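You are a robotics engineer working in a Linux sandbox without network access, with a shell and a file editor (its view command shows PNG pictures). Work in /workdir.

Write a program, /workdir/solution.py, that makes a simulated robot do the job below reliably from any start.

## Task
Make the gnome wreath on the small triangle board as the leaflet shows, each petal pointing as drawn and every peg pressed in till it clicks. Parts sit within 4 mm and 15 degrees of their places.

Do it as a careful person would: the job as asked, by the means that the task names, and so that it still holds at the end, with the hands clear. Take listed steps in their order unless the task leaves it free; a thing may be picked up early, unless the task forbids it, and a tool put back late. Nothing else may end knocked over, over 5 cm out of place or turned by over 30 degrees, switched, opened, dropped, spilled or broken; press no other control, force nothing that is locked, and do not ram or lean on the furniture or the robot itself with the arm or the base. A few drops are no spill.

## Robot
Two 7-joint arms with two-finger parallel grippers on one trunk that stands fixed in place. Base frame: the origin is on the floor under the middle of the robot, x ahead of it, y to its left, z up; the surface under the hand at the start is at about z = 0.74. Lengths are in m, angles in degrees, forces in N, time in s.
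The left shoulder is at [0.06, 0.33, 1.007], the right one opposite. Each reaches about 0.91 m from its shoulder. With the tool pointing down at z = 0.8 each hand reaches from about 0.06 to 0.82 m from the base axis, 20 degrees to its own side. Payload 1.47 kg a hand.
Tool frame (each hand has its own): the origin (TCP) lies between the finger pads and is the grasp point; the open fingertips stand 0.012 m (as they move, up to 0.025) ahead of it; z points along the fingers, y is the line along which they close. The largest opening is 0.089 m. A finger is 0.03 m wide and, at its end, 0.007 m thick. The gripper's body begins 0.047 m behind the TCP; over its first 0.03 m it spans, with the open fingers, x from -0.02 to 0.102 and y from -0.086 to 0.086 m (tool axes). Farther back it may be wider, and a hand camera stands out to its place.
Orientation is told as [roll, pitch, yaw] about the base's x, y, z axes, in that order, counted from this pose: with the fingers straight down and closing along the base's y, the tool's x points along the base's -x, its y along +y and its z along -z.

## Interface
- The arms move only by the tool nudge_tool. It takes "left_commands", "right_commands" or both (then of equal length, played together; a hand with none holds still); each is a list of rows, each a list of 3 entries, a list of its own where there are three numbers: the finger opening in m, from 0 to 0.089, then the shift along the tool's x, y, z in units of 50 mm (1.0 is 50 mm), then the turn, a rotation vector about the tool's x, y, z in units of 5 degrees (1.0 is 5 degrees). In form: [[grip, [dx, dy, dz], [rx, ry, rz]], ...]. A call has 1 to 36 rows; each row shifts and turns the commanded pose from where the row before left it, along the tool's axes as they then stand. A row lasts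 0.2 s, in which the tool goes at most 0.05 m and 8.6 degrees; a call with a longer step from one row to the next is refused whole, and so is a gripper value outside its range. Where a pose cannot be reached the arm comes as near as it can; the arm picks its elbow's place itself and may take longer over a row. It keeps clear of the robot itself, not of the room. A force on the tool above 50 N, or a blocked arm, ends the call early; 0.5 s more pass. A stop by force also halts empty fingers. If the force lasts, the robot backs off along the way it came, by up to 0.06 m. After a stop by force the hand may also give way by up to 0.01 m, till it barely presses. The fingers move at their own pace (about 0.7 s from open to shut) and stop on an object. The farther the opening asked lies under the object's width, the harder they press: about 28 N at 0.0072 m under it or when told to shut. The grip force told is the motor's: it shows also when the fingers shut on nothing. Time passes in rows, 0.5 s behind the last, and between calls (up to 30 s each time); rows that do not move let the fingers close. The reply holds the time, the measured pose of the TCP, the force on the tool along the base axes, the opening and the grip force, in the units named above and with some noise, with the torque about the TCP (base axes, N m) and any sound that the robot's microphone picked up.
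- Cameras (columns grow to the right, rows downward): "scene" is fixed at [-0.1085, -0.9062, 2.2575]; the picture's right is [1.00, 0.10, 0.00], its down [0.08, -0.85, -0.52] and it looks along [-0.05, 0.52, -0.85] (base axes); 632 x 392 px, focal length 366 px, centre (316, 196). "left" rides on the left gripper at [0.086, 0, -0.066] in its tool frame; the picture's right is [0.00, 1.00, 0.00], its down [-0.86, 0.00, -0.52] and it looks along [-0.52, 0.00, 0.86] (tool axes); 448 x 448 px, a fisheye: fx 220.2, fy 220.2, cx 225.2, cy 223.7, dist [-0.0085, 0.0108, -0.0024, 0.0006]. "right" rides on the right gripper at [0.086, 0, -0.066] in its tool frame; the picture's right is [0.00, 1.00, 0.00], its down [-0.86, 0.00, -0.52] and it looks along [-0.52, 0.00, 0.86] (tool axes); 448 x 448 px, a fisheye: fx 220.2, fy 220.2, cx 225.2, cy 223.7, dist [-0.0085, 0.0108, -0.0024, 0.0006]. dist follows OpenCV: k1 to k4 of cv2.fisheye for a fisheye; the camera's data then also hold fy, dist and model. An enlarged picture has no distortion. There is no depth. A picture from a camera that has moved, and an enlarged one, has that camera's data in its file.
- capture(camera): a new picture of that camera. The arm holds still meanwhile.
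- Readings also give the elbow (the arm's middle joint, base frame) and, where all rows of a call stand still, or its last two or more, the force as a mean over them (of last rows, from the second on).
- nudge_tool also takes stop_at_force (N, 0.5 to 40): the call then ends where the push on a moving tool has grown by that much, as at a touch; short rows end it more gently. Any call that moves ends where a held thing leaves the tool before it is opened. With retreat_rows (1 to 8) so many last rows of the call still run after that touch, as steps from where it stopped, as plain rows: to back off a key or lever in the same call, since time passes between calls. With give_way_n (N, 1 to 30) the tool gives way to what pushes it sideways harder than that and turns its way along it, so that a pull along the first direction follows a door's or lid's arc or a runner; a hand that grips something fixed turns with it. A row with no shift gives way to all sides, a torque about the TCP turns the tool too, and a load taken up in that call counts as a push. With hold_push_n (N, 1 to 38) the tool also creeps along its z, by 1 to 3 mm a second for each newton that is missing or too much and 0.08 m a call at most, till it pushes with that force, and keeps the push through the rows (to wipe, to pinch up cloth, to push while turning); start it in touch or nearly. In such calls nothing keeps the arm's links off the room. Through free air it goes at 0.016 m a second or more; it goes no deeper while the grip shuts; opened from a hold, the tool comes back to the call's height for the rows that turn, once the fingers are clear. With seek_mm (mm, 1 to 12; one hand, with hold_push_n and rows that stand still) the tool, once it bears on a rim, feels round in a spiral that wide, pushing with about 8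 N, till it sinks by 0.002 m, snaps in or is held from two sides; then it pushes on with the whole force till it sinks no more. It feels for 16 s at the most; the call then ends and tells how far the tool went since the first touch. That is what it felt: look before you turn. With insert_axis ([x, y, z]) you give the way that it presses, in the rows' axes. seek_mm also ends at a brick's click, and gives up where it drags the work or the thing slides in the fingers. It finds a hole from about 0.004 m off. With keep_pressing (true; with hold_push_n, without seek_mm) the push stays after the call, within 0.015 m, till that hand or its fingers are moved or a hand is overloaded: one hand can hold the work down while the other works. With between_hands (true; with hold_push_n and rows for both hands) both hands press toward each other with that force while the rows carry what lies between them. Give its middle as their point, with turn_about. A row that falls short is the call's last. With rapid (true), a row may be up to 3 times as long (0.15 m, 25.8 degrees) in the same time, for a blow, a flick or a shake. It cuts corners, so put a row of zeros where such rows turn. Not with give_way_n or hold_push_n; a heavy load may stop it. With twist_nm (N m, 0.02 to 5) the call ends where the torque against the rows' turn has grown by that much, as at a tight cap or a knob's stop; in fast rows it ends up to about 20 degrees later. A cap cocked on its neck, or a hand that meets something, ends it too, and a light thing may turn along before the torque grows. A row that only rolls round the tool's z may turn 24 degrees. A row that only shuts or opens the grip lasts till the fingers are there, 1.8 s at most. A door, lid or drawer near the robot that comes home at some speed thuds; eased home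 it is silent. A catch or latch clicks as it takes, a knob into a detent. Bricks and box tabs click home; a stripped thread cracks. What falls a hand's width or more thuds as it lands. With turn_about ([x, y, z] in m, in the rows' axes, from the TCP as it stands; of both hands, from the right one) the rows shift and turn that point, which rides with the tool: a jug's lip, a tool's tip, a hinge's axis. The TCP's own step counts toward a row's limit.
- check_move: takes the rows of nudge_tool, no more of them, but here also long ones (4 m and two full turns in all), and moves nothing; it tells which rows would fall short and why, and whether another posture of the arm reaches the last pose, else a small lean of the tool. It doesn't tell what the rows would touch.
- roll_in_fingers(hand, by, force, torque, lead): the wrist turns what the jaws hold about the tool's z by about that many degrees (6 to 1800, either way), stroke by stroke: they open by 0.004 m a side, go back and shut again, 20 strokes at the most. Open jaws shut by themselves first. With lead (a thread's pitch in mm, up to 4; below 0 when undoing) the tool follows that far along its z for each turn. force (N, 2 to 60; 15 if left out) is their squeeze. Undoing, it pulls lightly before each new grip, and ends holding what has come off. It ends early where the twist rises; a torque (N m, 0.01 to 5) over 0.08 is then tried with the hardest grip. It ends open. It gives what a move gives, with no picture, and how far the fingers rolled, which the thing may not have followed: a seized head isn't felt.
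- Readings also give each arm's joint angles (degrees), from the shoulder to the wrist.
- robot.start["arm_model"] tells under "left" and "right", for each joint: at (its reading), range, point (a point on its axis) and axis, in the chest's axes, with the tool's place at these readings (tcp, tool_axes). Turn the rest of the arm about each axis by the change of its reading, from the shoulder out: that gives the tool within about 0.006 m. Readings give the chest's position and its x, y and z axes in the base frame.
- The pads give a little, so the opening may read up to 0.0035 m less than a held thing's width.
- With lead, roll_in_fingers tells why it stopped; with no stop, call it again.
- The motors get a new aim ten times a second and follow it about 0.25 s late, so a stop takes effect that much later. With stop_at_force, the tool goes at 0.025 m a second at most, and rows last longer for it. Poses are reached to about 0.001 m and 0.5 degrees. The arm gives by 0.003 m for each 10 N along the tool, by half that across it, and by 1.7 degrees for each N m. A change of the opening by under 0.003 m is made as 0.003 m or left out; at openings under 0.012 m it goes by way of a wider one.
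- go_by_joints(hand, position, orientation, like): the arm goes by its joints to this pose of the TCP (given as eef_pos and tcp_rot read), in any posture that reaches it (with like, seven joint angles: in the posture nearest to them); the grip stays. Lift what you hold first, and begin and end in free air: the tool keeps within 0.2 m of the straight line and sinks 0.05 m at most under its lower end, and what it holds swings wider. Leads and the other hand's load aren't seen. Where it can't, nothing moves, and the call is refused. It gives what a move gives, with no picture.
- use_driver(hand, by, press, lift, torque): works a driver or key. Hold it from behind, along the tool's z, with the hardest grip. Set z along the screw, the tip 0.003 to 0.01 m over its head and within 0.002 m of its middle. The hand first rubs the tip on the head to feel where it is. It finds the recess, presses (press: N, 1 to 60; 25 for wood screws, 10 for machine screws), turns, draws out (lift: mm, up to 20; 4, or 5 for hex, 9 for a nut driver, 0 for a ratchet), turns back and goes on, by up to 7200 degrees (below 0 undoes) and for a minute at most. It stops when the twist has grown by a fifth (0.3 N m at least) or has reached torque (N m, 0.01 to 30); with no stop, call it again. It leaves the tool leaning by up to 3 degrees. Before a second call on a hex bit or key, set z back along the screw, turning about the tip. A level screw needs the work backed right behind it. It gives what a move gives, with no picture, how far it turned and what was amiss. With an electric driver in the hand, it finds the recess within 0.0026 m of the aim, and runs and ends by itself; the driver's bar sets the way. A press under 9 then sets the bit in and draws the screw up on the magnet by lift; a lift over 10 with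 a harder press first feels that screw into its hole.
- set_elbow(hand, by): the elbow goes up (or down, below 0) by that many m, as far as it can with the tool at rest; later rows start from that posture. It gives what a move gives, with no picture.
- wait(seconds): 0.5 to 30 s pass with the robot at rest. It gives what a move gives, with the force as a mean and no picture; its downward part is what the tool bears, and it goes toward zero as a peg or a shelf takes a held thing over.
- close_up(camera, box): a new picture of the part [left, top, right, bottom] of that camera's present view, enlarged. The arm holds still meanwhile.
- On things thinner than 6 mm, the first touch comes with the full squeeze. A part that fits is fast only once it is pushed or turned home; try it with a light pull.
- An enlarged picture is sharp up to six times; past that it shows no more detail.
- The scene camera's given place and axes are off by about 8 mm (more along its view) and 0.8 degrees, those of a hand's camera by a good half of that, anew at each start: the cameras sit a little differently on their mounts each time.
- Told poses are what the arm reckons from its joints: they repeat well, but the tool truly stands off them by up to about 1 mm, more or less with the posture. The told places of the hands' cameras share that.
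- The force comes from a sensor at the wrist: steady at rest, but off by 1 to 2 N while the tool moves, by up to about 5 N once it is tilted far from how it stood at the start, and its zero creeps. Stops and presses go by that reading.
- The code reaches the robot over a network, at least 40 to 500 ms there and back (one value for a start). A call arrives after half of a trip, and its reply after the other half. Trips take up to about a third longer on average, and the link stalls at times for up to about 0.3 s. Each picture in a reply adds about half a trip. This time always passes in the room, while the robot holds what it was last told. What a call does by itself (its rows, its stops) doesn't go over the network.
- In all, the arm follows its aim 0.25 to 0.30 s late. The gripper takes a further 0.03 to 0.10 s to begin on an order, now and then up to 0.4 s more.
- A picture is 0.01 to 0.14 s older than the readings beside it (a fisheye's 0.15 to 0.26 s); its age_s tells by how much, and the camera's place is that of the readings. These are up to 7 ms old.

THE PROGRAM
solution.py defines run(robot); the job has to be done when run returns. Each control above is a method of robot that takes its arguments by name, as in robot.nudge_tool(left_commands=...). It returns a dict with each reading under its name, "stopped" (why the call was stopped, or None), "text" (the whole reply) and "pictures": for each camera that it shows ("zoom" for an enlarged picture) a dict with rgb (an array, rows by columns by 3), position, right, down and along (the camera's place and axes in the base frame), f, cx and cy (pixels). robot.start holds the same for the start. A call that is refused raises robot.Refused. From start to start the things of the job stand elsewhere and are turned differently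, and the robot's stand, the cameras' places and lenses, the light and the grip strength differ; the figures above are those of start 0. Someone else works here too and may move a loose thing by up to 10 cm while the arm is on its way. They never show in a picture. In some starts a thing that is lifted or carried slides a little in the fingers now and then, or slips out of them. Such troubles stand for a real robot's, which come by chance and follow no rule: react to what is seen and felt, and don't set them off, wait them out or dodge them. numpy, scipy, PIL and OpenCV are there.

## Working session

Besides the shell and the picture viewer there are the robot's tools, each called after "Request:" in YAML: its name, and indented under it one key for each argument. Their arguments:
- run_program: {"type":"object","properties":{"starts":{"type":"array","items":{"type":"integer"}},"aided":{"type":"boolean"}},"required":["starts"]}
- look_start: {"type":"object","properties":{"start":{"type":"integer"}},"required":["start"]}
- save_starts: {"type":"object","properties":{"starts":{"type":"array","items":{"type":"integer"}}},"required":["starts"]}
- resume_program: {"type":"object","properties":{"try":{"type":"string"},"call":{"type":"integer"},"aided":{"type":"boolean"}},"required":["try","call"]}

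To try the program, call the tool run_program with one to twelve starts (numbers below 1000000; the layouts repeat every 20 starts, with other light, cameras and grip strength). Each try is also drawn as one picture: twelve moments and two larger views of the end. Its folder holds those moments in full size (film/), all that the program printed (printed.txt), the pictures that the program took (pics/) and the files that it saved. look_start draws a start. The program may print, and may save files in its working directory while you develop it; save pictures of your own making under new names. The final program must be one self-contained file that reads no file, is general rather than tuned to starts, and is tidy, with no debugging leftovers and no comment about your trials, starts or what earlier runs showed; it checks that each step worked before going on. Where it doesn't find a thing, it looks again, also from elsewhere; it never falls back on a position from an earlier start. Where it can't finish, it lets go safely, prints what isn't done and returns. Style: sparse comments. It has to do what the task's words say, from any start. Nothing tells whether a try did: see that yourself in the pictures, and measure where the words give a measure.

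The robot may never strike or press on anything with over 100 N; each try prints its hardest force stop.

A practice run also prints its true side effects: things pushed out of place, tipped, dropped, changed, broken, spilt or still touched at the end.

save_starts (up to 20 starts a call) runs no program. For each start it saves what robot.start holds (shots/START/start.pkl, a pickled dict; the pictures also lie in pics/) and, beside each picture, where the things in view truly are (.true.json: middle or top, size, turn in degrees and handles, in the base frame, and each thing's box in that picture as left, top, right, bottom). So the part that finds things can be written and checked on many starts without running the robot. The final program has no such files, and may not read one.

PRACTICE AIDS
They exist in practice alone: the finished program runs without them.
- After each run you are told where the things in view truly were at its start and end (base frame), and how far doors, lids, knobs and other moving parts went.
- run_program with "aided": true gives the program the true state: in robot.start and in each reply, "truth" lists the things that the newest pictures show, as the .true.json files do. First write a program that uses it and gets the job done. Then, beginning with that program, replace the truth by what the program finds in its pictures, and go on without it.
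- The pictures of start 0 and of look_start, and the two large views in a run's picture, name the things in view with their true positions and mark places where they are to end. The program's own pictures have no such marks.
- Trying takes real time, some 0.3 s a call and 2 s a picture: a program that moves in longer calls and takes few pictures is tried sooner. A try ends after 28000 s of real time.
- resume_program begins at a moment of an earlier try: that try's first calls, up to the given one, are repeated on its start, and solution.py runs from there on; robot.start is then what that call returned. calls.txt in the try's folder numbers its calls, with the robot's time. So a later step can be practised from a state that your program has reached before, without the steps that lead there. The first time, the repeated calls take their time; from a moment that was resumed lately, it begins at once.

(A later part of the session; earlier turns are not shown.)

```bash
cd /workdir && cat src/l_job.py
```

```text
# ---------------------------------------------------------------- the job

# A pinched part slides along the fingers and turns about their closing line; a clasped one turns any way.
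PINCHED, CLASPED = (1, 0.02, 1, 0.005, 1, 0.02, 0.5), (1, 0.08, 1, 1, 1, 1, 0.5)
FAST, SHIFTING = (0.02, 0.02, 0.02, 0.005, 0.005, 0.005, 0.5), (1, 1, 1, 0.005, 0.005, 0.005, 0.5)


def fit_in_hand(part, grasp, width, views):
    """The part's pose in the tool's frame, from pictures in that frame. It scores low if the part slid meanwhile."""
    chance, swing = np.random.default_rng(0), 0.012 / part.solid.radius
    share = 1 if part.kind == 'snowflake' else np.clip((width - 2 * MM) / grasp.width, 0.58, 1)

    def fit_near(T, freedom, count):
        solid = part.solid.squashed(inv(T), share)
        upsets = chance.normal(0, [0.006, 0.006, 0.005, swing / 2, swing, swing], (count, 6)) * freedom[:6]
        starts = [T] + [shift(PINCH) @ twist(upset) @ shift(-PINCH) @ T for upset in upsets]
        fit = best_fit(solid, starts, views, [], freedom=freedom, pivot=PINCH, chance=0.33)
        latest = track(solid, fit.T, views[-1:], [], (2, 1.5), FAST)
        return fit._replace(score=min(fit.score, 2.2 * latest.score))

    def peg_merit(T):
        body, pegs = (solid.squashed(inv(T), share) for solid in (BRIM_BODY, BRIM_PEGS))
        return np.nan_to_num(track(pegs, T, views, [(body, T)], (3, 2, 1.5), SHIFTING, chance=0.33).merit, neginf=0)

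    # Only its pegs tell which way up a brim is.
    if part.kind == 'brim' and not part.from_rack:
        fits = [fit_near(inv(grasp.G) @ roll, PINCHED, 30) for roll in BRIM_ROLLS]
        pegs = np.array([peg_merit(fit.T) for fit in fits])
        k = np.argmax(pegs + [fit.merit / 10 for fit in fits] + [1, 0, 0, 0])
        return fits[k]._replace(score=fits[k].score + max(pegs[k], 0) / 40)
    fit = fit_near(inv(grasp.G), PINCHED, 50)
    if part.kind in BALLS or fit.score < 0.6:
        changes = [np.eye(4)] if part.from_rack and part.kind not in BALLS else look_alikes(part.kind)
        others = [fit_near(fit.T @ change, CLASPED, 130 // len(changes) if k else 80)
                  for k, change in enumerate(changes)]
        other = max(others, key=lambda other: other.merit)
        if other.merit > fit.merit + (0.5 if part.kind in BALLS else 0.25 * abs(fit.merit)):
            return other
    return fit


class Job:
    def __init__(self, robot):
        self.hands = Hands(robot)
        self.scene = None
        self.doubts, self.searched, self.failures = [], [], []
        self.surveys = 0

    # ---- moving about

    def travel(self, arm, goal, rest=0):
        """Goes up, across and down to the goal."""
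        arm.raise_elbow()
        if arm.is_twisted and not arm.part and goal is not arm.rest:
            self.make_way(arm)
        level = self.scene.headroom(arm, [arm.aim] + arm.path(arm.aim, goal))
        stops = [arm.aim] + [arm.over(T, level) for T in (arm.aim, goal)] + [goal]
        legs = [arm.path(start, end) for start, end in zip(stops, stops[1:]) if not np.allclose(start, end, atol=1e-4)]
        if not (arm.play(sum(legs, []) + [goal] * rest) and arm.is_at(goal, 0.025, 6 * DEG)):
            raise Setback(f"the {arm.side} hand didn't get where it was sent")

    def make_way(self, arm):
        if not arm.is_at(arm.rest, 0.02):
            self.travel(arm, arm.rest)
        arm.park()

    def feel_in(self, arm, goal, last, short=0.0):
        """Goes to the goal, the last stretch by touch, or at least to so far short of it."""
        arm.move(shift(unit(arm.aim[:3, 3] - goal[:3, 3]) * last) @ goal, step=0.025)
        arm.move(goal, step=0.005, stop_at_force=8)
        if not any(arm.is_at(goal @ shift(-back * Z), 4 * MM, 4 * DEG) for back in (0, short)):
            raise Setback(f'the {arm.side} hand met something on its way in')

    # ---- finding things

    def get_bearings(self):
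        board = find_board(self.hands)
        views, boards = [], []
        for arm in self.hands:
            arm.other.park()
            slanted, upright = slanted_views(arm, board[:3, 3]), scan_side(arm, board)
            boards.append(calibrate(arm, slanted + upright, board))
            views += upright
        if np.linalg.norm((boards[0] - boards[1])[:3, 3]) > 0.01:
            raise Setback("the two hands don't see the board at one place")
        self.scene = Scene(pose(boards[0][:3, :3], np.mean(boards, axis=0)[:3, 3]))
        self.take_stock(views)

    def take_stock(self, views):
        self.scene.check_holders(views)
        self.doubts = self.scene.search(views, apply(self.scene.kit, [0.07, 0, 0]), np.array([0.29, 0.56]))

    def survey(self):
        views = []
        for arm in self.hands:
            self.make_way(arm.other)
            self.make_way(arm)
            views += scan_side(arm, self.scene.kit)
        self.scene.parts = self.scene.having('placed', 'held')
        self.scene.find_kit(views)
        self.take_stock(views)
        self.doubts += [(kind, apply(self.scene.kit, [x, y, TABLE])) for x in (0.27, -0.1, 0.08)
                        for y in (-0.45, -0.27, -0.09, 0.09, 0.27, 0.45) for kind in self.scene.wanting()]
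        self.searched = []
        self.scene.strictness = max(0.88 ** self.surveys, 0.75)
        self.surveys += 1

    def circle(self, spot, radius):
        arm = self.hands.left if spot[1] > 0 else self.hands.right
        arm = arm.other if arm.part else arm
        self.make_way(arm.other)
        if arm.is_twisted:
            self.make_way(arm)
        arm.opening = FULL_OPEN
        ring = arm.ring(np.r_[spot[:2], self.scene.headroom(arm, arm.ring(spot))])
        self.travel(arm, ring[0])
        views = []
        for tool in ring:
            arm.raise_elbow()
            arm.move(tool, rest=2)
            views.append(arm.look(spot, radius))
        self.scene.follow_board(views)
        self.scene.follow_tray(views, spot)
        return views

    def look_for(self, spot, radius):
        """Searches round the spot for the missing parts."""
        self.searched.append(spot)
        views = self.circle(spot, radius)
        self.doubts = self.scene.search(views, spot, radius * np.ones(2))[:1] + self.doubts

    def follow_doubt(self):
        """Searches the likeliest new spot for a missing part; tells whether there was such a spot."""
        for kind, spot in self.doubts:
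            if kind in self.scene.wanting() and all(np.linalg.norm((spot - old)[:2]) > 0.05 for old in self.searched):
                self.look_for(spot, 0.11)
                return True
        return False

    def examine(self, part):
        """Looks at the part from all round, or for it if it is gone."""
        scene = self.scene
        if part.state != 'dropped':
            views = self.circle(part.middle, part.solid.radius + 0.03)
            fit, sure = scene.refit(part.kind, [part.T], views, part)
            if sure:
                change = inv(part.T) @ fit.T
                if np.linalg.norm(change[:3, 3]) > 5 * MM or angle(change[:3, 2], Z) > 10 * DEG:
                    part.state = 'loose'
                part.T, part.examined = fit.T, True
                return
        if part.state == 'racked' and not self.surveys:
            self.survey()
            return
        known, self.searched = len(scene.parts), []
        scene.parts.remove(part)
        self.look_for(part.middle, 0.14)
        scene.phantoms.append(part.middle)
        if len(scene.parts) < known and part.state == 'dropped':
            self.survey()

    def locate_board(self, arm, place):
        """Finds the board under the hovering hand, from beside the place where the load hides the holes."""
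        hover, found = arm.aim, False
        for aside in (0, 0.06, -0.06):
            if aside:
                arm.move(hover @ shift(aside * Y), rest=2)
            view = arm.look(apply(self.scene.board, place[:3, 3] / 2), 0.16)
            arm.part.T = arm.T @ inv(arm.grasp.G)
            found = found or self.scene.follow_board([view], 0.02)
            if self.scene.sight_holes(view, place):
                found = True
                break
        if not found:
            self.survey()
            raise Setback("the board isn't where it was")
        if aside:
            arm.move(hover)

    # ---- handling parts

    def fetch(self, planner, parts):
        """Takes the next action toward holding one of the parts, or toward making room to grasp it."""
        choice = planner.pick(parts)[1]
        for other in self.scene.having('loose'):
            if choice is None and other not in parts and self.scene.gap_to(other, [(parts[0].kind, parts[0].T)]) < 0.03:
                choice = Planner(self.hands, self.scene, other.kind).pick([other])[1]
        part, arm, grasp, tool = choice or (parts[0], None, None, None)
        if not part.examined:
            self.examine(part)
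        elif grasp is None or (len(part.misses) > 5 and part.state == 'loose'):
            self.push_aside(part)
        else:
            self.pick(part, arm, grasp, inv(part.T) @ tool)

    def pick(self, part, arm, grasp, G):
        self.make_way(arm.other)
        part.misses.append(grasp.G)
        arm.opening = grasp.opening
        self.travel(arm, part.T @ G @ shift(-0.07 * Z), rest=2)
        part.examined = False
        self.last_look(arm, part)
        way, clicks = self.scene.way_out(part)[0], self.hands.clicks
        self.feel_in(arm, part.T @ G, 0.03, 4 * MM)
        self.grip(arm, part, grasp, part.T @ grasp.G)
        for step in (0.025 * way, 0.025 * way):
            part.clicked = self.hands.clicks > clicks
            if part.clicked or not arm.move(shift(step) @ arm.aim, step=0.005, stop_at_force=12):
                part.state, part.T = 'loose', arm.T @ inv(arm.grasp.G)
                part.misses.append(grasp.G)
                self.let_go(arm)
                raise Setback(f'the {part.kind} is caught on something')

    def last_look(self, arm, part):
        view = arm.look(part.middle, part.solid.radius + 0.02)
        fit = track(part.solid, part.T, [view], self.scene.things(part.middle, 0.1, part), freedom=LEVEL)
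        if fit.score < EVIDENCE[part.kind][0] / max(len(part.misses), 1.4) ** 0.5:
            raise Setback(f"the {part.kind} isn't where it was")
        part.T = fit.T

    def grip(self, arm, part, grasp, tool):
        arm.set_opening(0)
        if not max(0.3 * grasp.width - MM, 0.5 * MM) < arm.width < 1.42 * grasp.width:
            arm.set_opening(grasp.opening)
            raise Setback(f"the fingers didn't close on the {part.kind} as meant")
        offset = apply(inv(tool) @ arm.T, PINCH) - PINCH
        arm.part = part
        arm.grasp = grasp._replace(G=grasp.G @ shift(offset * [1, 0, 1]),
                                   firm=grasp.firm and arm.width < grasp.width + 4 * MM)
        part.from_rack &= part.state != 'loose'
        part.state, part.examined, part.tamps, part.tries = 'held', False, 0, 0
        part.misses.pop()

    def let_go(self, arm):
        arm.part = None
        arm.set_opening(max(arm.width, arm.grasp.width) + 11 * MM)
        arm.back_off(0.06)

    def push_aside(self, part):
        """Moves a part that can't be grasped a little way with the shut fingers."""
        if part.state == 'racked':
            raise Setback(f'no grasp fits the {part.kind}')
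        spot, yaw = Planner(self.hands, self.scene, part.kind).pushing(part)
        arm, tool = self.fingertips_on(spot, yaw)
        way = PUSH * heading(yaw)
        part.examined, part.misses = False, []
        self.travel(arm, shift(0.06 * Z) @ tool)
        self.feel_in(arm, tool, 0.05)
        arm.move(shift(way) @ arm.aim, step=0.005, stop_at_force=5)
        arm.move(shift(-way / 8) @ arm.aim)
        arm.back_off(0.06)
        part.T = shift((arm.T - tool)[:3, 3] * [1, 1, 0]) @ part.T

    def fingertips_on(self, point, yaw):
        """The free arm and its upright pose that best put the shut fingertips on the point."""
        tools = [pose(tool_rotation(yaw + turn), point + fingertip(0) * Z) for turn in (0, np.pi)]
        arm, tool = min(product(self.hands, tools),
                        key=lambda option: option[0].strain(option[1]) + np.linalg.norm(option[0].T[:3, 3] - point))
        self.make_way(arm.other)
        arm.opening = 0.0
        return arm, tool

    def set_down(self, arm):
        part = arm.part
        tool = Planner(self.hands, self.scene, part.kind).free_spot(arm)
        self.make_way(arm.other)
        self.travel(arm, shift(Z * 2 * part.solid.radius) @ tool)
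        arm.move(tool, step=2.5 * MM, stop_at_force=3)
        part.state, part.T, part.examined = 'loose', arm.T @ inv(arm.grasp.G), False
        self.let_go(arm)

    def show(self, holder):
        """The other hand's pictures of the held part from three sides, in the holder's frame."""
        looker, solid = holder.other, holder.part.solid
        shown = [pose(tool_rotation(holder.sign * yaw * DEG, -holder.sign * 55 * DEG * X), self.scene.meeting_point)
                 for yaw in (55, 115, 175)]
        shown = [shift(self.scene.headroom(holder, shown) * Z) @ T for T in shown]
        shown = shown[::-1] if holder.q[6] > -60 * DEG else shown
        self.travel(holder, shown[0])
        looker.opening = FULL_OPEN
        self.travel(looker, looker.facing(apply(shown[0], 0.025 * Z), looker.sign * 90 * DEG, 0.17 + solid.radius,
                                          15 * DEG, -looker.sign * 60 * DEG * X), rest=2)
        views = []
        for T in shown:
            if views:
                holder.raise_elbow()
                holder.move(T, rest=2)
            middle = apply(holder.T @ inv(holder.grasp.G), solid.middle)
            views.append(looker.look(middle, solid.radius + 0.025).relative_to(holder.T))
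        self.make_way(looker)
        return views

    def inspect(self, holder):
        """Measures how the part sits in the fingers; tells whether it was made out."""
        part = holder.part
        fit = fit_in_hand(part, holder.grasp, holder.width, self.show(holder))
        part.examined = fit.score > EVIDENCE[part.kind][0]
        if part.examined:
            holder.grasp = holder.grasp._replace(G=inv(fit.T))
        return part.examined

    def hand_over(self, giver, grasp, T):
        taker, part = giver.other, giver.part
        self.travel(giver, T @ giver.grasp.G, rest=1)
        tool = giver.T @ inv(giver.grasp.G) @ grasp.G
        part.misses.append(grasp.G)
        part.examined = False
        taker.opening = grasp.opening
        self.travel(taker, tool @ shift(-0.17 * Z))
        try:
            self.feel_in(taker, tool, 0.04)
            self.grip(taker, part, grasp, tool)
        except Setback:
            taker.back_off(0.17)
            self.make_way(taker)
            raise
        self.let_go(giver)
        giver.back_off(0.1)
        self.make_way(giver)

    def press(self, arm, place, tool):
        """Presses the held part in at its place and lets go of it."""
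        scene, part = self.scene, arm.part
        G, clicks = inv(scene.board) @ tool, self.hands.clicks
        part.examined = False
        self.failures.append(arm)
        self.travel(arm, HOVER @ scene.board @ G, rest=2)
        self.locate_board(arm, place)
        goal, most = scene.board @ G, 38 if arm.grasp.firm else 6

        def is_on_rim():
            return self.hands.clicks == clicks and (arm.T - goal)[2, 3] > 6 * MM

        arm.move(shift(0.03 * Z) @ goal, step=0.025)
        arm.push_home(goal, most)
        if is_on_rim() and (arm.T - goal)[2, 3] < PEG + 5 * MM:
            arm.play([arm.aim] * 3, hold_push_n=10, seek_mm=5, insert_axis=(-goal[2, :3]).tolist())
            if self.hands.clicks == clicks and not is_on_rim():
                arm.push_home(shift((arm.T - goal)[:3, 3] * [1, 1, 0]) @ goal, most)
        if is_on_rim():
            raise Setback(f"the {part.kind} didn't find its hole")
        part.state, part.T = 'loose', shift((arm.T - goal)[:3, 3] * [1, 1, 0]) @ scene.board @ place
        self.let_go(arm)
        if self.hands.clicks > clicks or self.tamp(part):
            scene.settle(part, place)

    def tamp(self, part):
        """Pushes a part that stands in its hole down with the shut fingers; tells whether it clicked."""
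        clicks, top = self.hands.clicks, TOPS[part.kind] * MM
        part.examined = False
        part.tamps += 1
        for x in (0, -0.04, 0.04) if part.kind == 'brim' else (0,):
            if self.hands.clicks == clicks:
                arm, tool = self.fingertips_on(apply(part.T, [x, 0, top]), np.arctan2(part.T[1, 1], part.T[0, 1]))
                G = inv(part.T) @ tool
                self.travel(arm, shift(0.06 * Z) @ tool, rest=2)
                self.last_look(arm, part)
                arm.move(shift(0.025 * Z) @ part.T @ G, step=0.025)
                arm.push_home(part.T @ G)
                arm.back_off(0.05)
        return self.hands.clicks > clicks

    # ---- the order of things

    def in_the_way(self, kind, place, gap=0.012):
        seated = [(kind, self.scene.board @ place)]
        return [part for part in self.scene.having('loose') if self.scene.gap_to(part, seated) < gap]

    def carry_on(self, holder, kind, place):
        """Takes the next action with a held part."""
        part = holder.part
        part.tries += 1
        wanted = part.kind == kind and part.tries < 6 and not self.in_the_way(kind, place)
        if wanted and (part.examined or self.inspect(holder)):
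            planner = Planner(self.hands, self.scene, kind, place, self.failures)
            cost, tool = planner.seating(holder, holder.grasp)
            anew = starting_anew(holder.grasp) + 3
            choice = planner.hand_over(holder, min(cost - 2, anew))
            if choice is not None:
                return self.hand_over(holder, *choice)
            if cost < anew:
                return self.press(holder, place, tool)
        return self.set_down(holder)

    def advance(self, kind, place):
        """Takes the next action toward filling this place."""
        scene = self.scene
        for arm in self.hands:
            if arm.part:
                return self.carry_on(arm, kind, place)
        for part in scene.having('dropped'):
            return self.examine(part)
        if len(self.searched) < 4 and self.follow_doubt():
            return None
        for part in scene.having('loose'):
            if part.kind == kind and part.examined and part.tamps < 3 and sits(part, scene.board @ place):
                if self.tamp(part) or (part.clicked and part.tamps > 1):
                    scene.settle(part, place)
                return None
        planner = Planner(self.hands, scene, kind, place, self.failures)
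        blocking = self.in_the_way(kind, place, 0.012 if planner.seat_is_free() else 0.04)
        for part in sorted(blocking, key=lambda part: part.kind == kind):
            return self.fetch(planner if part.kind == kind else Planner(self.hands, scene, part.kind), [part])
        parts = [part for part in scene.having('racked', 'loose') if part.kind == kind]
        return self.fetch(planner, parts) if parts else self.follow_doubt() or self.survey()

    def recover(self):
        """Notes what was dropped or never there, and gets the hands clear of the things."""
        scene = self.scene
        for arm in self.hands:
            if arm.part and arm.width < 0.5 * MM:
                part, arm.part = arm.part, None
                part.state, part.T = 'dropped', shift(np.r_[arm.T[:2, 3], scene.table + 0.02] - part.solid.middle)
        for arm in self.hands:
            if arm.T[2, 3] < scene.table + 0.11:
                arm.move(shift(0.05 * (Z if arm.part else -arm.aim[:3, 2])) @ arm.aim, step=0.01)

    def mend(self):
        """Sees to the parts that were heard to pop out again."""
        scene, hands = self.scene, self.hands

        def missing():
            return len(scene.having('placed')) - hands.caught

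        if any(arm.part for arm in hands):
            return
        if missing() > 0:
            views = self.circle(hands.last_pop, 0.13)
            near = sorted(scene.having('placed'), key=lambda part: np.hypot(*(part.T[:3, 3] - hands.last_pop)[:2]))[:3]
            for part in near:
                things = scene.things(part.middle, 0.1, part)
                fit = track(part.solid, part.T, views, things)
                stands = sits(part, fit.T) and (part.tamps > 1 or scene.confirms(part.kind, fit, views, things, -0.12))
                if missing() > 0 and not stands:
                    part.state, part.examined, part.tamps = 'loose', False, 0
            for part in near:
                if missing() > 0 and part.state == 'placed':
                    T, part.state = part.T, 'loose'
                    self.tamp(part)
                    part.state, part.T = 'placed', T
        hands.caught = len(scene.having('placed'))

    def fill(self, kind, place):
        self.failures, self.surveys, self.scene.strictness = [], 0, 1.0
        for _ in range(60):
            try:
                self.recover()
                self.mend()
                if self.scene.is_filled(place):
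                    return
                self.advance(kind, place)
            except Setback as setback:
                print(f'{setback}; trying again')
        raise Setback(f'too many tries at a {kind}')

    def build(self):
        try:
            self.get_bearings()
        except Setback as setback:
            print(f'{setback}; trying again')
            self.get_bearings()
        for _ in range(2 * len(PLACES)):
            for kind, places in self.scene.vacancies()[:1]:
                self.fill(kind, min(places, key=lambda place: len(self.in_the_way(kind, place))))

    def wind_up(self):
        """Puts down what is still held and takes the hands out of the way."""
        self.recover()
        for arm in self.hands:
            if arm.part:
                self.set_down(arm)
            self.make_way(arm)


def run(robot):
    job = Job(robot)
    try:
        job.build()
    except Exception as trouble:
        print(f'Giving up: {trouble}.')
    if job.scene:
        try:
            job.wind_up()
        except Setback as setback:
            print(f'The hands may not be clear: {setback}.')
    left = job.scene.vacancies() if job.scene else STEPS
    undone = ', '.join(f'{len(places)} x {kind}' for kind, places in left)
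    print(f'Not pressed in: {undone}.' if undone else 'The wreath is done.')
```

```bash
cd /workdir && cat src/c_arm.py src/dev_twist.py src/dev_job.py
```

```text
# ---------------------------------------------------------------- arms

FULL_OPEN = 0.089
GIVE_PER_NEWTON = np.array([0.3, 0.3, 0.5]) * MM
REST_JOINTS = [-35, -22, 0, 124, 0, 78, -125]


def roll_between(start, goal):
    return wrap(yaw_and_lean(goal)[0] - yaw_and_lean(start)[0])


def straight_way(start, goal, roll, count):
    (yaw, lean), last_lean = yaw_and_lean(start), yaw_and_lean(goal)[1]
    return [pose(tool_rotation(yaw + s * roll, lean + s * (last_lean - lean)), (1 - s) * start[:3, 3] + s * goal[:3, 3])
            for s in np.arange(1, count + 1) / count]


class Setback(Exception):
    """A step that didn't work as meant."""


class Kinematics:
    def __init__(self, model, chest):
        self.zero = np.radians(model['at'])
        self.limits = np.radians(model['range'])
        self.points = apply(chest, model['point'])
        self.axes = unit(np.array(model['axis']) @ chest[:3, :3].T)
        self.tool = chest @ pose(rot(rotvec(np.array(model['tool_axes']).T)), model['tcp'])
        self.shoulder = self.points[0]

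    def forward(self, q):
        R, t = np.eye(3), np.zeros(3)
        points, axes = np.empty((7, 3)), np.empty((7, 3))
        for k in range(7):
            points[k], axes[k] = R @ self.points[k] + t, R @ self.axes[k]
            R = R @ rot(self.axes[k] * (q[k] - self.zero[k]))
            t = points[k] - R @ self.points[k]
        return pose(R, t) @ self.tool, points, axes

    def solve(self, goal, q):
        """Joint angles near q that reach the goal, or None. The wrist's roll is left unlimited."""
        low, high = np.r_[self.limits[:6, 0] + 0.06, -np.inf], np.r_[self.limits[:6, 1] - 0.06, np.inf]
        for _ in range(25):
            T, points, axes = self.forward(q)
            error = np.r_[goal[:3, 3] - T[:3, 3], 0.3 * rotvec(goal[:3, :3] @ T[:3, :3].T)]
            if np.linalg.norm(error) < MM:
                return q
            J = np.r_[np.cross(axes, T[:3, 3] - points).T, 0.3 * axes.T]
            for _ in range(2):
                step = J.T @ np.linalg.solve(J @ J.T + 2e-4 * np.eye(6), error)
                J = J * ~((q <= low) & (step < 0) | (q >= high) & (step > 0))
            q = np.clip(q + step * min(1.0, 0.5 / np.abs(step).max()), low, high)
        return None


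class Arm:
    def __init__(self, hands, side):
        self.hands, self.side = hands, side
        self.sign = 1 if side == 'left' else -1
        start = hands.robot.start
        chest = pose(np.array(start['chest axes']).T, start['chest position'])
        self.kin = Kinematics(start['arm_model'][side], chest)
        self.mount, self.cast = CAMERA_MOUNT, np.zeros(3)
        self.opening = FULL_OPEN
        self.read(start)
        self.aim, self.idle_force = self.T, self.force
        self.part = self.grasp = None
        self.rest = pose(tool_rotation(self.sign * 90 * DEG), [0.36, self.sign * 0.54, 1.05])

    @property
    def other(self):
        return self.hands.left if self.side == 'right' else self.hands.right

    @property
    def bulk(self):
        """The corners of the hand and of its load, in the tool's frame."""
        load = [apply(inv(self.grasp.G), self.part.solid.corners)] if self.part else []
        return np.vstack([gripper(max(self.width, self.opening)).corners] + load)

    def read(self, reply):
        self.T = pose(from_rpy(reply[self.side + '_tcp_rot']), reply[self.side + '_eef_pos'])
        self.q = np.radians(reply[self.side + '_joint angles'])
        self.width = reply[self.side + '_grip_width']
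        self.force = np.array(reply[self.side + '_force'])

    def joints_at(self, goal, start, q):
        """The joint angles after the straight way from start to goal, with no limit to the wrist's roll."""
        for T in straight_way(start, goal, 0, 3):
            q = self.kin.solve(T, q)
            if q is None:
                return None
        return q + np.eye(7)[6] * self.sign * roll_between(start, goal)

    def strain(self, T):
        """How awkward the pose is for this arm; infinite out of reach."""
        q = self.joints_at(T, self.rest, np.radians(REST_JOINTS))
        if q is None:
            return np.inf
        elbow, wrist, roll = np.degrees([q[3], q[5], abs(wrap(q[6]))])
        excess = (roll - 125) / 30, max(50 - elbow, elbow - 155) / 15, max(15 - wrist, wrist - 140) / 25
        return np.sum(np.maximum(excess, 0) ** 2)

    def over(self, T, level):
        """The pose raised to this level, and drawn in as far as the arm needs."""
        raised, inward = shift(Z * max(level - T[2, 3], 0)) @ T, -heading(self.bearing(T[:3, 3]))
        for pull in (0, 0.03, 0.06, 0.1, 0.15) if level > T[2, 3] else ():
            q = self.joints_at(shift(pull * inward) @ raised, self.rest, np.radians(REST_JOINTS))
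            if q is not None and q[3] > 35 * DEG:
                return shift(pull * inward) @ raised
        return raised

    def path(self, start, goal, step=0.04):
        """Poses on the straight way to the goal, rolling the way that the wrist allows."""
        roll, length = roll_between(start, goal), np.linalg.norm(goal[:3, 3] - start[:3, 3])
        lean = np.linalg.norm(yaw_and_lean(goal)[1] - yaw_and_lean(start)[1])
        if np.hypot(roll, lean) > 10 * DEG or length > 0.15:
            q = self.joints_at(goal, self.aim, self.q)
            wrist = self.q[6] + self.sign * roll if q is None else q[6]
            if abs(wrist) > 185 * DEG:
                roll -= 2 * np.pi * np.sign(wrist) * self.sign
        return straight_way(start, goal, roll, int(np.ceil(max(length / step, (abs(roll) + lean) / (8.3 * DEG), 1))))

    def rows(self, poses):
        rows, last = [], self.aim
        for T in poses:
            step = inv(last) @ T
            rows.append([self.opening, (step[:3, 3] / 0.05).tolist(), (rotvec(step) / (5 * DEG)).tolist()])
            last = T
        return rows

    def play(self, poses, **options):
        """Sends the poses as rows; tells whether they all ran without a stop."""
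        for batch in (poses[k:k + 36] for k in range(0, len(poses), 36)):
            reply = self.hands.call('nudge_tool', **{self.side + '_commands': self.rows(batch)}, **options)
            # The rows are steps from the robot's own aim, which can only be guessed from the readings.
            upset = reply['stopped'] or 'out of reach' in reply['text'] or 'hold_push_n' in options
            self.aim = self.T if upset else blend(batch[-1], self.T, 0.4)
            if self.part and self.width < 0.5 * MM:
                raise Setback(f'the {self.part.kind} slipped out')
            if reply['stopped']:
                return False
        return True

    def is_at(self, T, distance=3 * MM, turn=2 * DEG):
        error = inv(self.T) @ T
        return np.linalg.norm(error[:3, 3]) < distance and np.linalg.norm(rotvec(error)) < turn

    def move(self, goal, step=0.04, rest=0, **options):
        return self.play(self.path(self.aim, goal, step) + [goal] * rest, **options)

    def back_off(self, distance):
        return self.move(self.aim @ shift(-distance * Z), step=0.025)

    def touch_down(self, goal):
        self.idle_force = self.force
        self.move(goal, step=2.5 * MM, stop_at_force=6)

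    def bear_down(self, newtons):
        """Lets the arm's own give bring the force to so much, straight down."""
        goal = shift((self.force - self.idle_force - newtons * Z) * GIVE_PER_NEWTON) @ self.aim
        if self.move(goal, rest=1):
            self.aim = goal

    def push_home(self, goal, most=38):
        """Pushes down ever harder till it clicks, but only gently while well above the goal."""
        clicks = self.hands.clicks
        self.touch_down(goal)
        for _ in range(12):
            push, height = (self.force - self.idle_force)[2], (self.T - goal)[2, 3] / MM
            limit = min(most, np.interp(height, (5, 7, 16, 20), (most, 7, 7, -5)))
            if self.hands.clicks > clicks or height < -6 or push > limit:
                break
            self.bear_down(min(push + 9, limit + 5))
        if push > 3:
            self.move(self.T, rest=1)
        self.aim = self.T

    def set_opening(self, opening):
        self.opening = float(np.clip(opening, 0, FULL_OPEN))
        return self.play([self.aim] * 3)

    def look(self, target, radius):
        """An enlarged picture of what lies within radius of the target."""
        q = apply(inv(self.T @ self.mount), target)
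        lens = self.hands.robot.start['pictures'][self.side]
        centre = np.array([lens['cx'], lens['cy']])
        half = np.clip(lens['f'] * np.arctan(radius / np.linalg.norm(q)), 38, 135)
        offset = unit(q[:2]) * min(lens['f'] * angle(q, Z), 180)
        while np.hypot(*(np.abs(offset) + half)) > 243 or np.abs(offset).max() + half > 218:
            offset, half = 0.99 * offset, max(0.97 * half, 38)
        box = [int(v) for v in np.r_[centre + offset - half, centre + offset + half]]
        reply = self.hands.call('close_up', camera=self.side, box=box)
        hands = [(arm.T, arm.width) for arm in (self, self.other)]
        return View(reply['pictures']['zoom'], self.side, self.T, self.mount, hands, self.cast)

    def facing(self, target, yaw, distance, slant, lean=(0, 0, 0)):
        """The tool pose that puts the target this far from the camera, slant off the tool's axis."""
        R = tool_rotation(yaw, lean)
        seen = CAMERA_MOUNT[:3, 3] + distance * np.array([-np.sin(slant), 0, np.cos(slant)])
        return pose(R, target - R @ seen)

    def bearing(self, point):
        d = point - self.kin.shoulder
        return np.arctan2(d[1], d[0])

    def upright(self, point, yaw):
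        """The upright tool pose nearest to the point within easy reach."""
        out = (point - self.kin.shoulder) * [1, 1, 0]
        return pose(tool_rotation(yaw), point - out + unit(out) * np.clip(np.linalg.norm(out), 0.24, 0.665))

    def fly_over(self, eyes):
        """Pictures straight down from these places, at the yaw that reaches them best."""
        def poses(yaw):
            return [eye - tool_rotation(yaw) @ CAMERA_MOUNT[:3, 3] for eye in eyes]

        def strain(yaw):
            out = np.linalg.norm((poses(yaw) - self.kin.shoulder)[:, :2], axis=1)
            roll = abs(wrap(yaw - yaw_and_lean(self.aim)[0]))
            return max(0, out.max() - 0.62) + max(0, 0.28 - out.min()) + 0.01 * roll

        yaw = min(self.sign * np.arange(0, 271, 30) * DEG, key=strain)
        views = []
        for point in poses(yaw):
            self.move(self.upright(point, yaw), rest=2)
            views.append(self.look((self.T @ self.mount)[:3, 3] - 0.3 * Z, 0.16))
        return views

    def ring(self, point):
        """Upright poses that take the camera round the point, in the order that suits the wrist."""
        poses = [self.upright(point, self.sign * yaw * DEG) for yaw in range(10, 291, 70)]
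        return poses[::-1] if self.q[6] > 0 else poses

    @property
    def is_twisted(self):
        return abs(self.q[2]) > 55 * DEG or self.q[1] < -50 * DEG

    def repose(self, control, **arguments):
        """Asks for a change of posture, which the job can do without."""
        with suppress(Setback):
            self.hands.call(control, hand=self.side, **arguments)
            self.aim = self.T

    def raise_elbow(self):
        """The elbow drifts sideways from move to move, till the shoulder would turn over."""
        if abs(self.kin.forward(self.q)[2][3] @ Z) > 0.35:
            self.repose('set_elbow', by=0.3)

    def park(self):
        """Goes out of the way and back to its usual posture."""
        if not self.is_at(self.rest, 0.02):
            self.move(self.rest)
        if np.abs(self.q - np.radians(REST_JOINTS)).max() > 30 * DEG:
            self.repose('go_by_joints', position=self.rest[:3, 3].tolist(), orientation=to_rpy(self.rest),
                        like=REST_JOINTS)


class Hands:
    def __init__(self, robot):
        self.robot = robot
        self.calls = self.clicks = self.caught = 0
        self.last_pop = np.zeros(3)
        self.left, self.right = Arm(self, 'left'), Arm(self, 'right')

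    def __iter__(self):
        return iter((self.left, self.right))

    def call(self, control, **arguments):
        self.calls += 1
        try:
            reply = getattr(self.robot, control)(**arguments)
        except self.robot.Refused as refusal:
            raise Setback(f'{control} was refused ({refusal})') from refusal
        if 'left_eef_pos' in reply:
            for arm in self:
                arm.read(reply)
        heard = str(reply.get('heard'))
        clicks = heard.count('snap') + heard.count('click')
        self.clicks += clicks
        self.caught += clicks - heard.count('pop')
        if 'pop' in heard:
            self.last_pop = min((arm.T[:3, 3] for arm in self), key=lambda point: point[2])
        return reply


def yaw_of(job, arm, part):
    view = arm.look(part.middle, part.solid.radius + 0.02)
    fit = track(part.solid, part.T, [view], job.scene.things(part.middle, 0.1, part), (6, 4, 3, 2, 1.5), freedom=LEVEL)
    return '%.1f (%.2f)' % (rotvec(inv(part.T) @ fit.T)[2] / DEG, fit.score)

def twist_test(job, part, newtons, turn, then_click=False):
    arm, tool = job.fingertips_on(apply(part.T, [0, 0, 0.0226]), np.arctan2(part.T[1, 1], part.T[0, 1]))
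    job.travel(arm, shift(0.06 * Z) @ tool, rest=2)
    before = yaw_of(job, arm, part)
    arm.move(shift(0.025 * Z) @ tool, step=0.025)
    arm.touch_down(shift(-3 * MM * Z) @ tool)
    if newtons: arm.bear_down(newtons)
    F = arm.force - arm.idle_force
    arm.move(arm.aim @ pose(rot(-Z * turn * DEG)), rest=1)
    if then_click:
        for n in (14, 22, 30): arm.bear_down(n)
        arm.move(arm.T, rest=1)
    arm.back_off(0.05)
    job.travel(arm, shift(0.06 * Z) @ tool, rest=2)
    _print('twist', newtons, turn, then_click, 'F', F.round(1), 'before', before, 'after', yaw_of(job, arm, part), 'clicks', job.hands.clicks, job.hands.caught)

def build(job):
    job.get_bearings()
    job.scene.parts = job.scene.having('racked') + job.scene.having('loose')
    _wanting = Scene.wanting
    Scene.wanting = lambda s: []
    Planner.rank = lambda self, part, parts: 0 if part.state == 'racked' else 50
    reds = STEPS[6][1]
    job.fill('red petal', reds[0])
    part = job.scene.having('placed')[-1]
    twist_test(job, part, 0, 10)
    twist_test(job, part, 12, 10)
    twist_test(job, part, 12, -10)
    GRASPS['red petal'] = [g for g in GRASPS['red petal'] if not g.firm]
    def tamp(self, part):
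        clicks = self.hands.clicks
        twist_test(self, part, 0, 8)
        twist_test(self, part, 0, -8)
        twist_test(self, part, 0, 8, True)
        return self.hands.clicks > clicks
    Job.tamp = tamp
    job.fill('red petal', reds[1])
Job.build = build
Job.wind_up = _wind


import traceback
REC = open('rec.pkl', 'wb')
def rec(tag, **k):
    def plain(o):
        if isinstance(o, View):
            return dict(view=True, png=cv2.imencode('.png', o.rgb)[1], f=o.f, cx=o.centre[0] + .5, cy=o.centre[1] + .5, side=o.side, tool=o.tool, mount=inv(o.tool) @ o.T, hands=o.hands, cast=o.cast)
        if isinstance(o, Part): return dict(kind=o.kind, T=o.T, state=o.state)
        if isinstance(o, Scene): return dict(kit=o.kit, board=o.board, parts=plain(o.parts), leaflet=[(s.corners, T) for s, T in o.leaflet], clutter=o.clutter)
        if isinstance(o, Grasp): return o._asdict()
        if isinstance(o, dict): return {k: plain(v) for k, v in o.items()}
        if isinstance(o, (list, tuple)): return [plain(v) for v in o]
        return o
    pickle.dump(dict(tag=tag, call=NCALL[0], **plain(k)), REC); REC.flush()
def gname(g): return 'p%d w%d/%d at%s z%s' % (g.passes, g.width*1000, g.opening*1000, np.round((g.G[:3,3]+g.G[:3,2]*fingertip(g.width))*1000).astype(int).tolist(), np.round(g.G[:3,2],1).tolist())
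def delta(A, B, at=0 * Z):
    return '%s mm %s deg' % (np.round((apply(B, at) - apply(A, at)) / MM, 1).tolist(), np.round(rotvec(B[:3, :3] @ A[:3, :3].T) / DEG).astype(int).tolist())
SEEN = []
_look = Arm.look
def look(self, *a):
    v = _look(self, *a); SEEN.append(v); del SEEN[:-6]; return v
Arm.look = look
LASTFIT = [None]
_track = track
def track(*a, **k):
    LASTFIT[0] = _track(*a, **k); return LASTFIT[0]
_print = print
def print(*a, **k):
    if 'file' in k: return _print(*a, **k)
    log('!!', *a); text = str(a[0]).replace('; trying again', '')[:90]
    if text not in SAID or 'trying' not in a[0]: _print('#%d' % NCALL[0], text)
    SAID.add(text)
    SETBACKS[0] += 1
    if SETBACKS[0] > MAXSET: raise KeyboardInterrupt
SAID = set(); SETBACKS = [0]; MAXSET = 22
def hook(name, before=None, after=None):
    f = getattr(Job, name)
    def g(self, *a, **k):
        state = before(self, *a, **k) if before else None
        try:
            return f(self, *a, **k)
        finally:
            if after: after(self, state, *a, **k)
    setattr(Job, name, g)
hook('take_stock', None, lambda j, s, views: (rec('stock', views=views, scene=j.scene), log('STOCK', sum(p.state == 'racked' for p in j.scene.parts), len(j.scene.parts), j.scene.wanting(), j.scene.board[:3, 3].round(4), [(k, q.round(2).tolist()) for k, q in j.doubts[:3]])))
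hook('fill', lambda j, kind, place: log('=== FILL', kind, (place[:3, 3] / MM).round().tolist()))
hook('examine', lambda j, p: p.T, lambda j, T, p: (rec('examine', views=SEEN[-5:], part=p, before=T, scene=j.scene), log('EXAMINE', p.kind, p.middle.round(3), p.examined, delta(T, p.T))))
hook('look_for', lambda j, *a: len(j.scene.parts), lambda j, n, spot, *a: (rec('lookfor', views=SEEN[-5:], spot=spot, scene=j.scene), log('LOOKFOR', spot.round(3), len(j.scene.parts) - n, j.scene.wanting())))
hook('pick', lambda j, p, arm, g, G: log('PICK', p.kind, p.state, p.middle.round(3), arm.side, gname(g), 'tilt %d skew %d' % (tilt(p.T @ G) / DEG, angle(G[:3, 2], g.G[:3, 2]) / DEG)))
hook('last_look', lambda j, arm, p: p.T, lambda j, T, arm, p: (rec('last', views=SEEN[-1:], part=p, before=T, scene=j.scene), log('LAST %.2f' % LASTFIT[0].score, delta(T, LASTFIT[0].T))))
_fih = fit_in_hand
def fit_in_hand(part, grasp, width, views):
    fit = _fih(part, grasp, width, views)
    rec('inspect', views=views, kind=part.kind, grasp=grasp, fit=fit.T, width=width)
    log('INSPECT %.2f w%.1f' % (fit.score, width / MM), delta(inv(grasp.G), fit.T))
    return fit
hook('push_aside', lambda j, p: log('PUSH', p.kind, p.middle.round(3)))
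hook('set_down', lambda j, arm: log('SETDOWN', arm.side, arm.part.kind))
hook('tamp', lambda j, p: log('TAMP', p.kind))
hook('hand_over', lambda j, giver, g, T: log('HANDOVER from', giver.side, gname(g), 'tilts %d %d' % (tilt(T @ giver.grasp.G) / DEG, tilt(T @ g.G) / DEG)))
hook('locate_board', lambda j, *a: j.scene.board, lambda j, T, arm, place: (rec('board', views=SEEN[-1:], before=T, scene=j.scene, place=place, held=arm.T @ inv(arm.grasp.G)), log('BOARD %.2f' % LASTFIT[0].score, delta(T, j.scene.board))))
hook('press', lambda j, arm, place, tool: log('PRESS', arm.side, 'tilt %d' % (tilt(tool) / DEG), 'goal', tool[:3, 3].round(4)))
def final_look(j):
    views = j.circle(apply(j.scene.board, [0, -0.05, 0]), 0.2)
    rec('final', views=views, scene=j.scene)
_wind = Job.wind_up
def wind_up(j):
    if not any(a.part for a in j.hands): final_look(j)
    _wind(j)
Job.wind_up = wind_up
_run = run
def run(robot):
    try:
        _run(robot)
    except KeyboardInterrupt:
        _print('too many setbacks')
    except Exception:
        log(traceback.format_exc()); _print(traceback.format_exc()[-500:])
```

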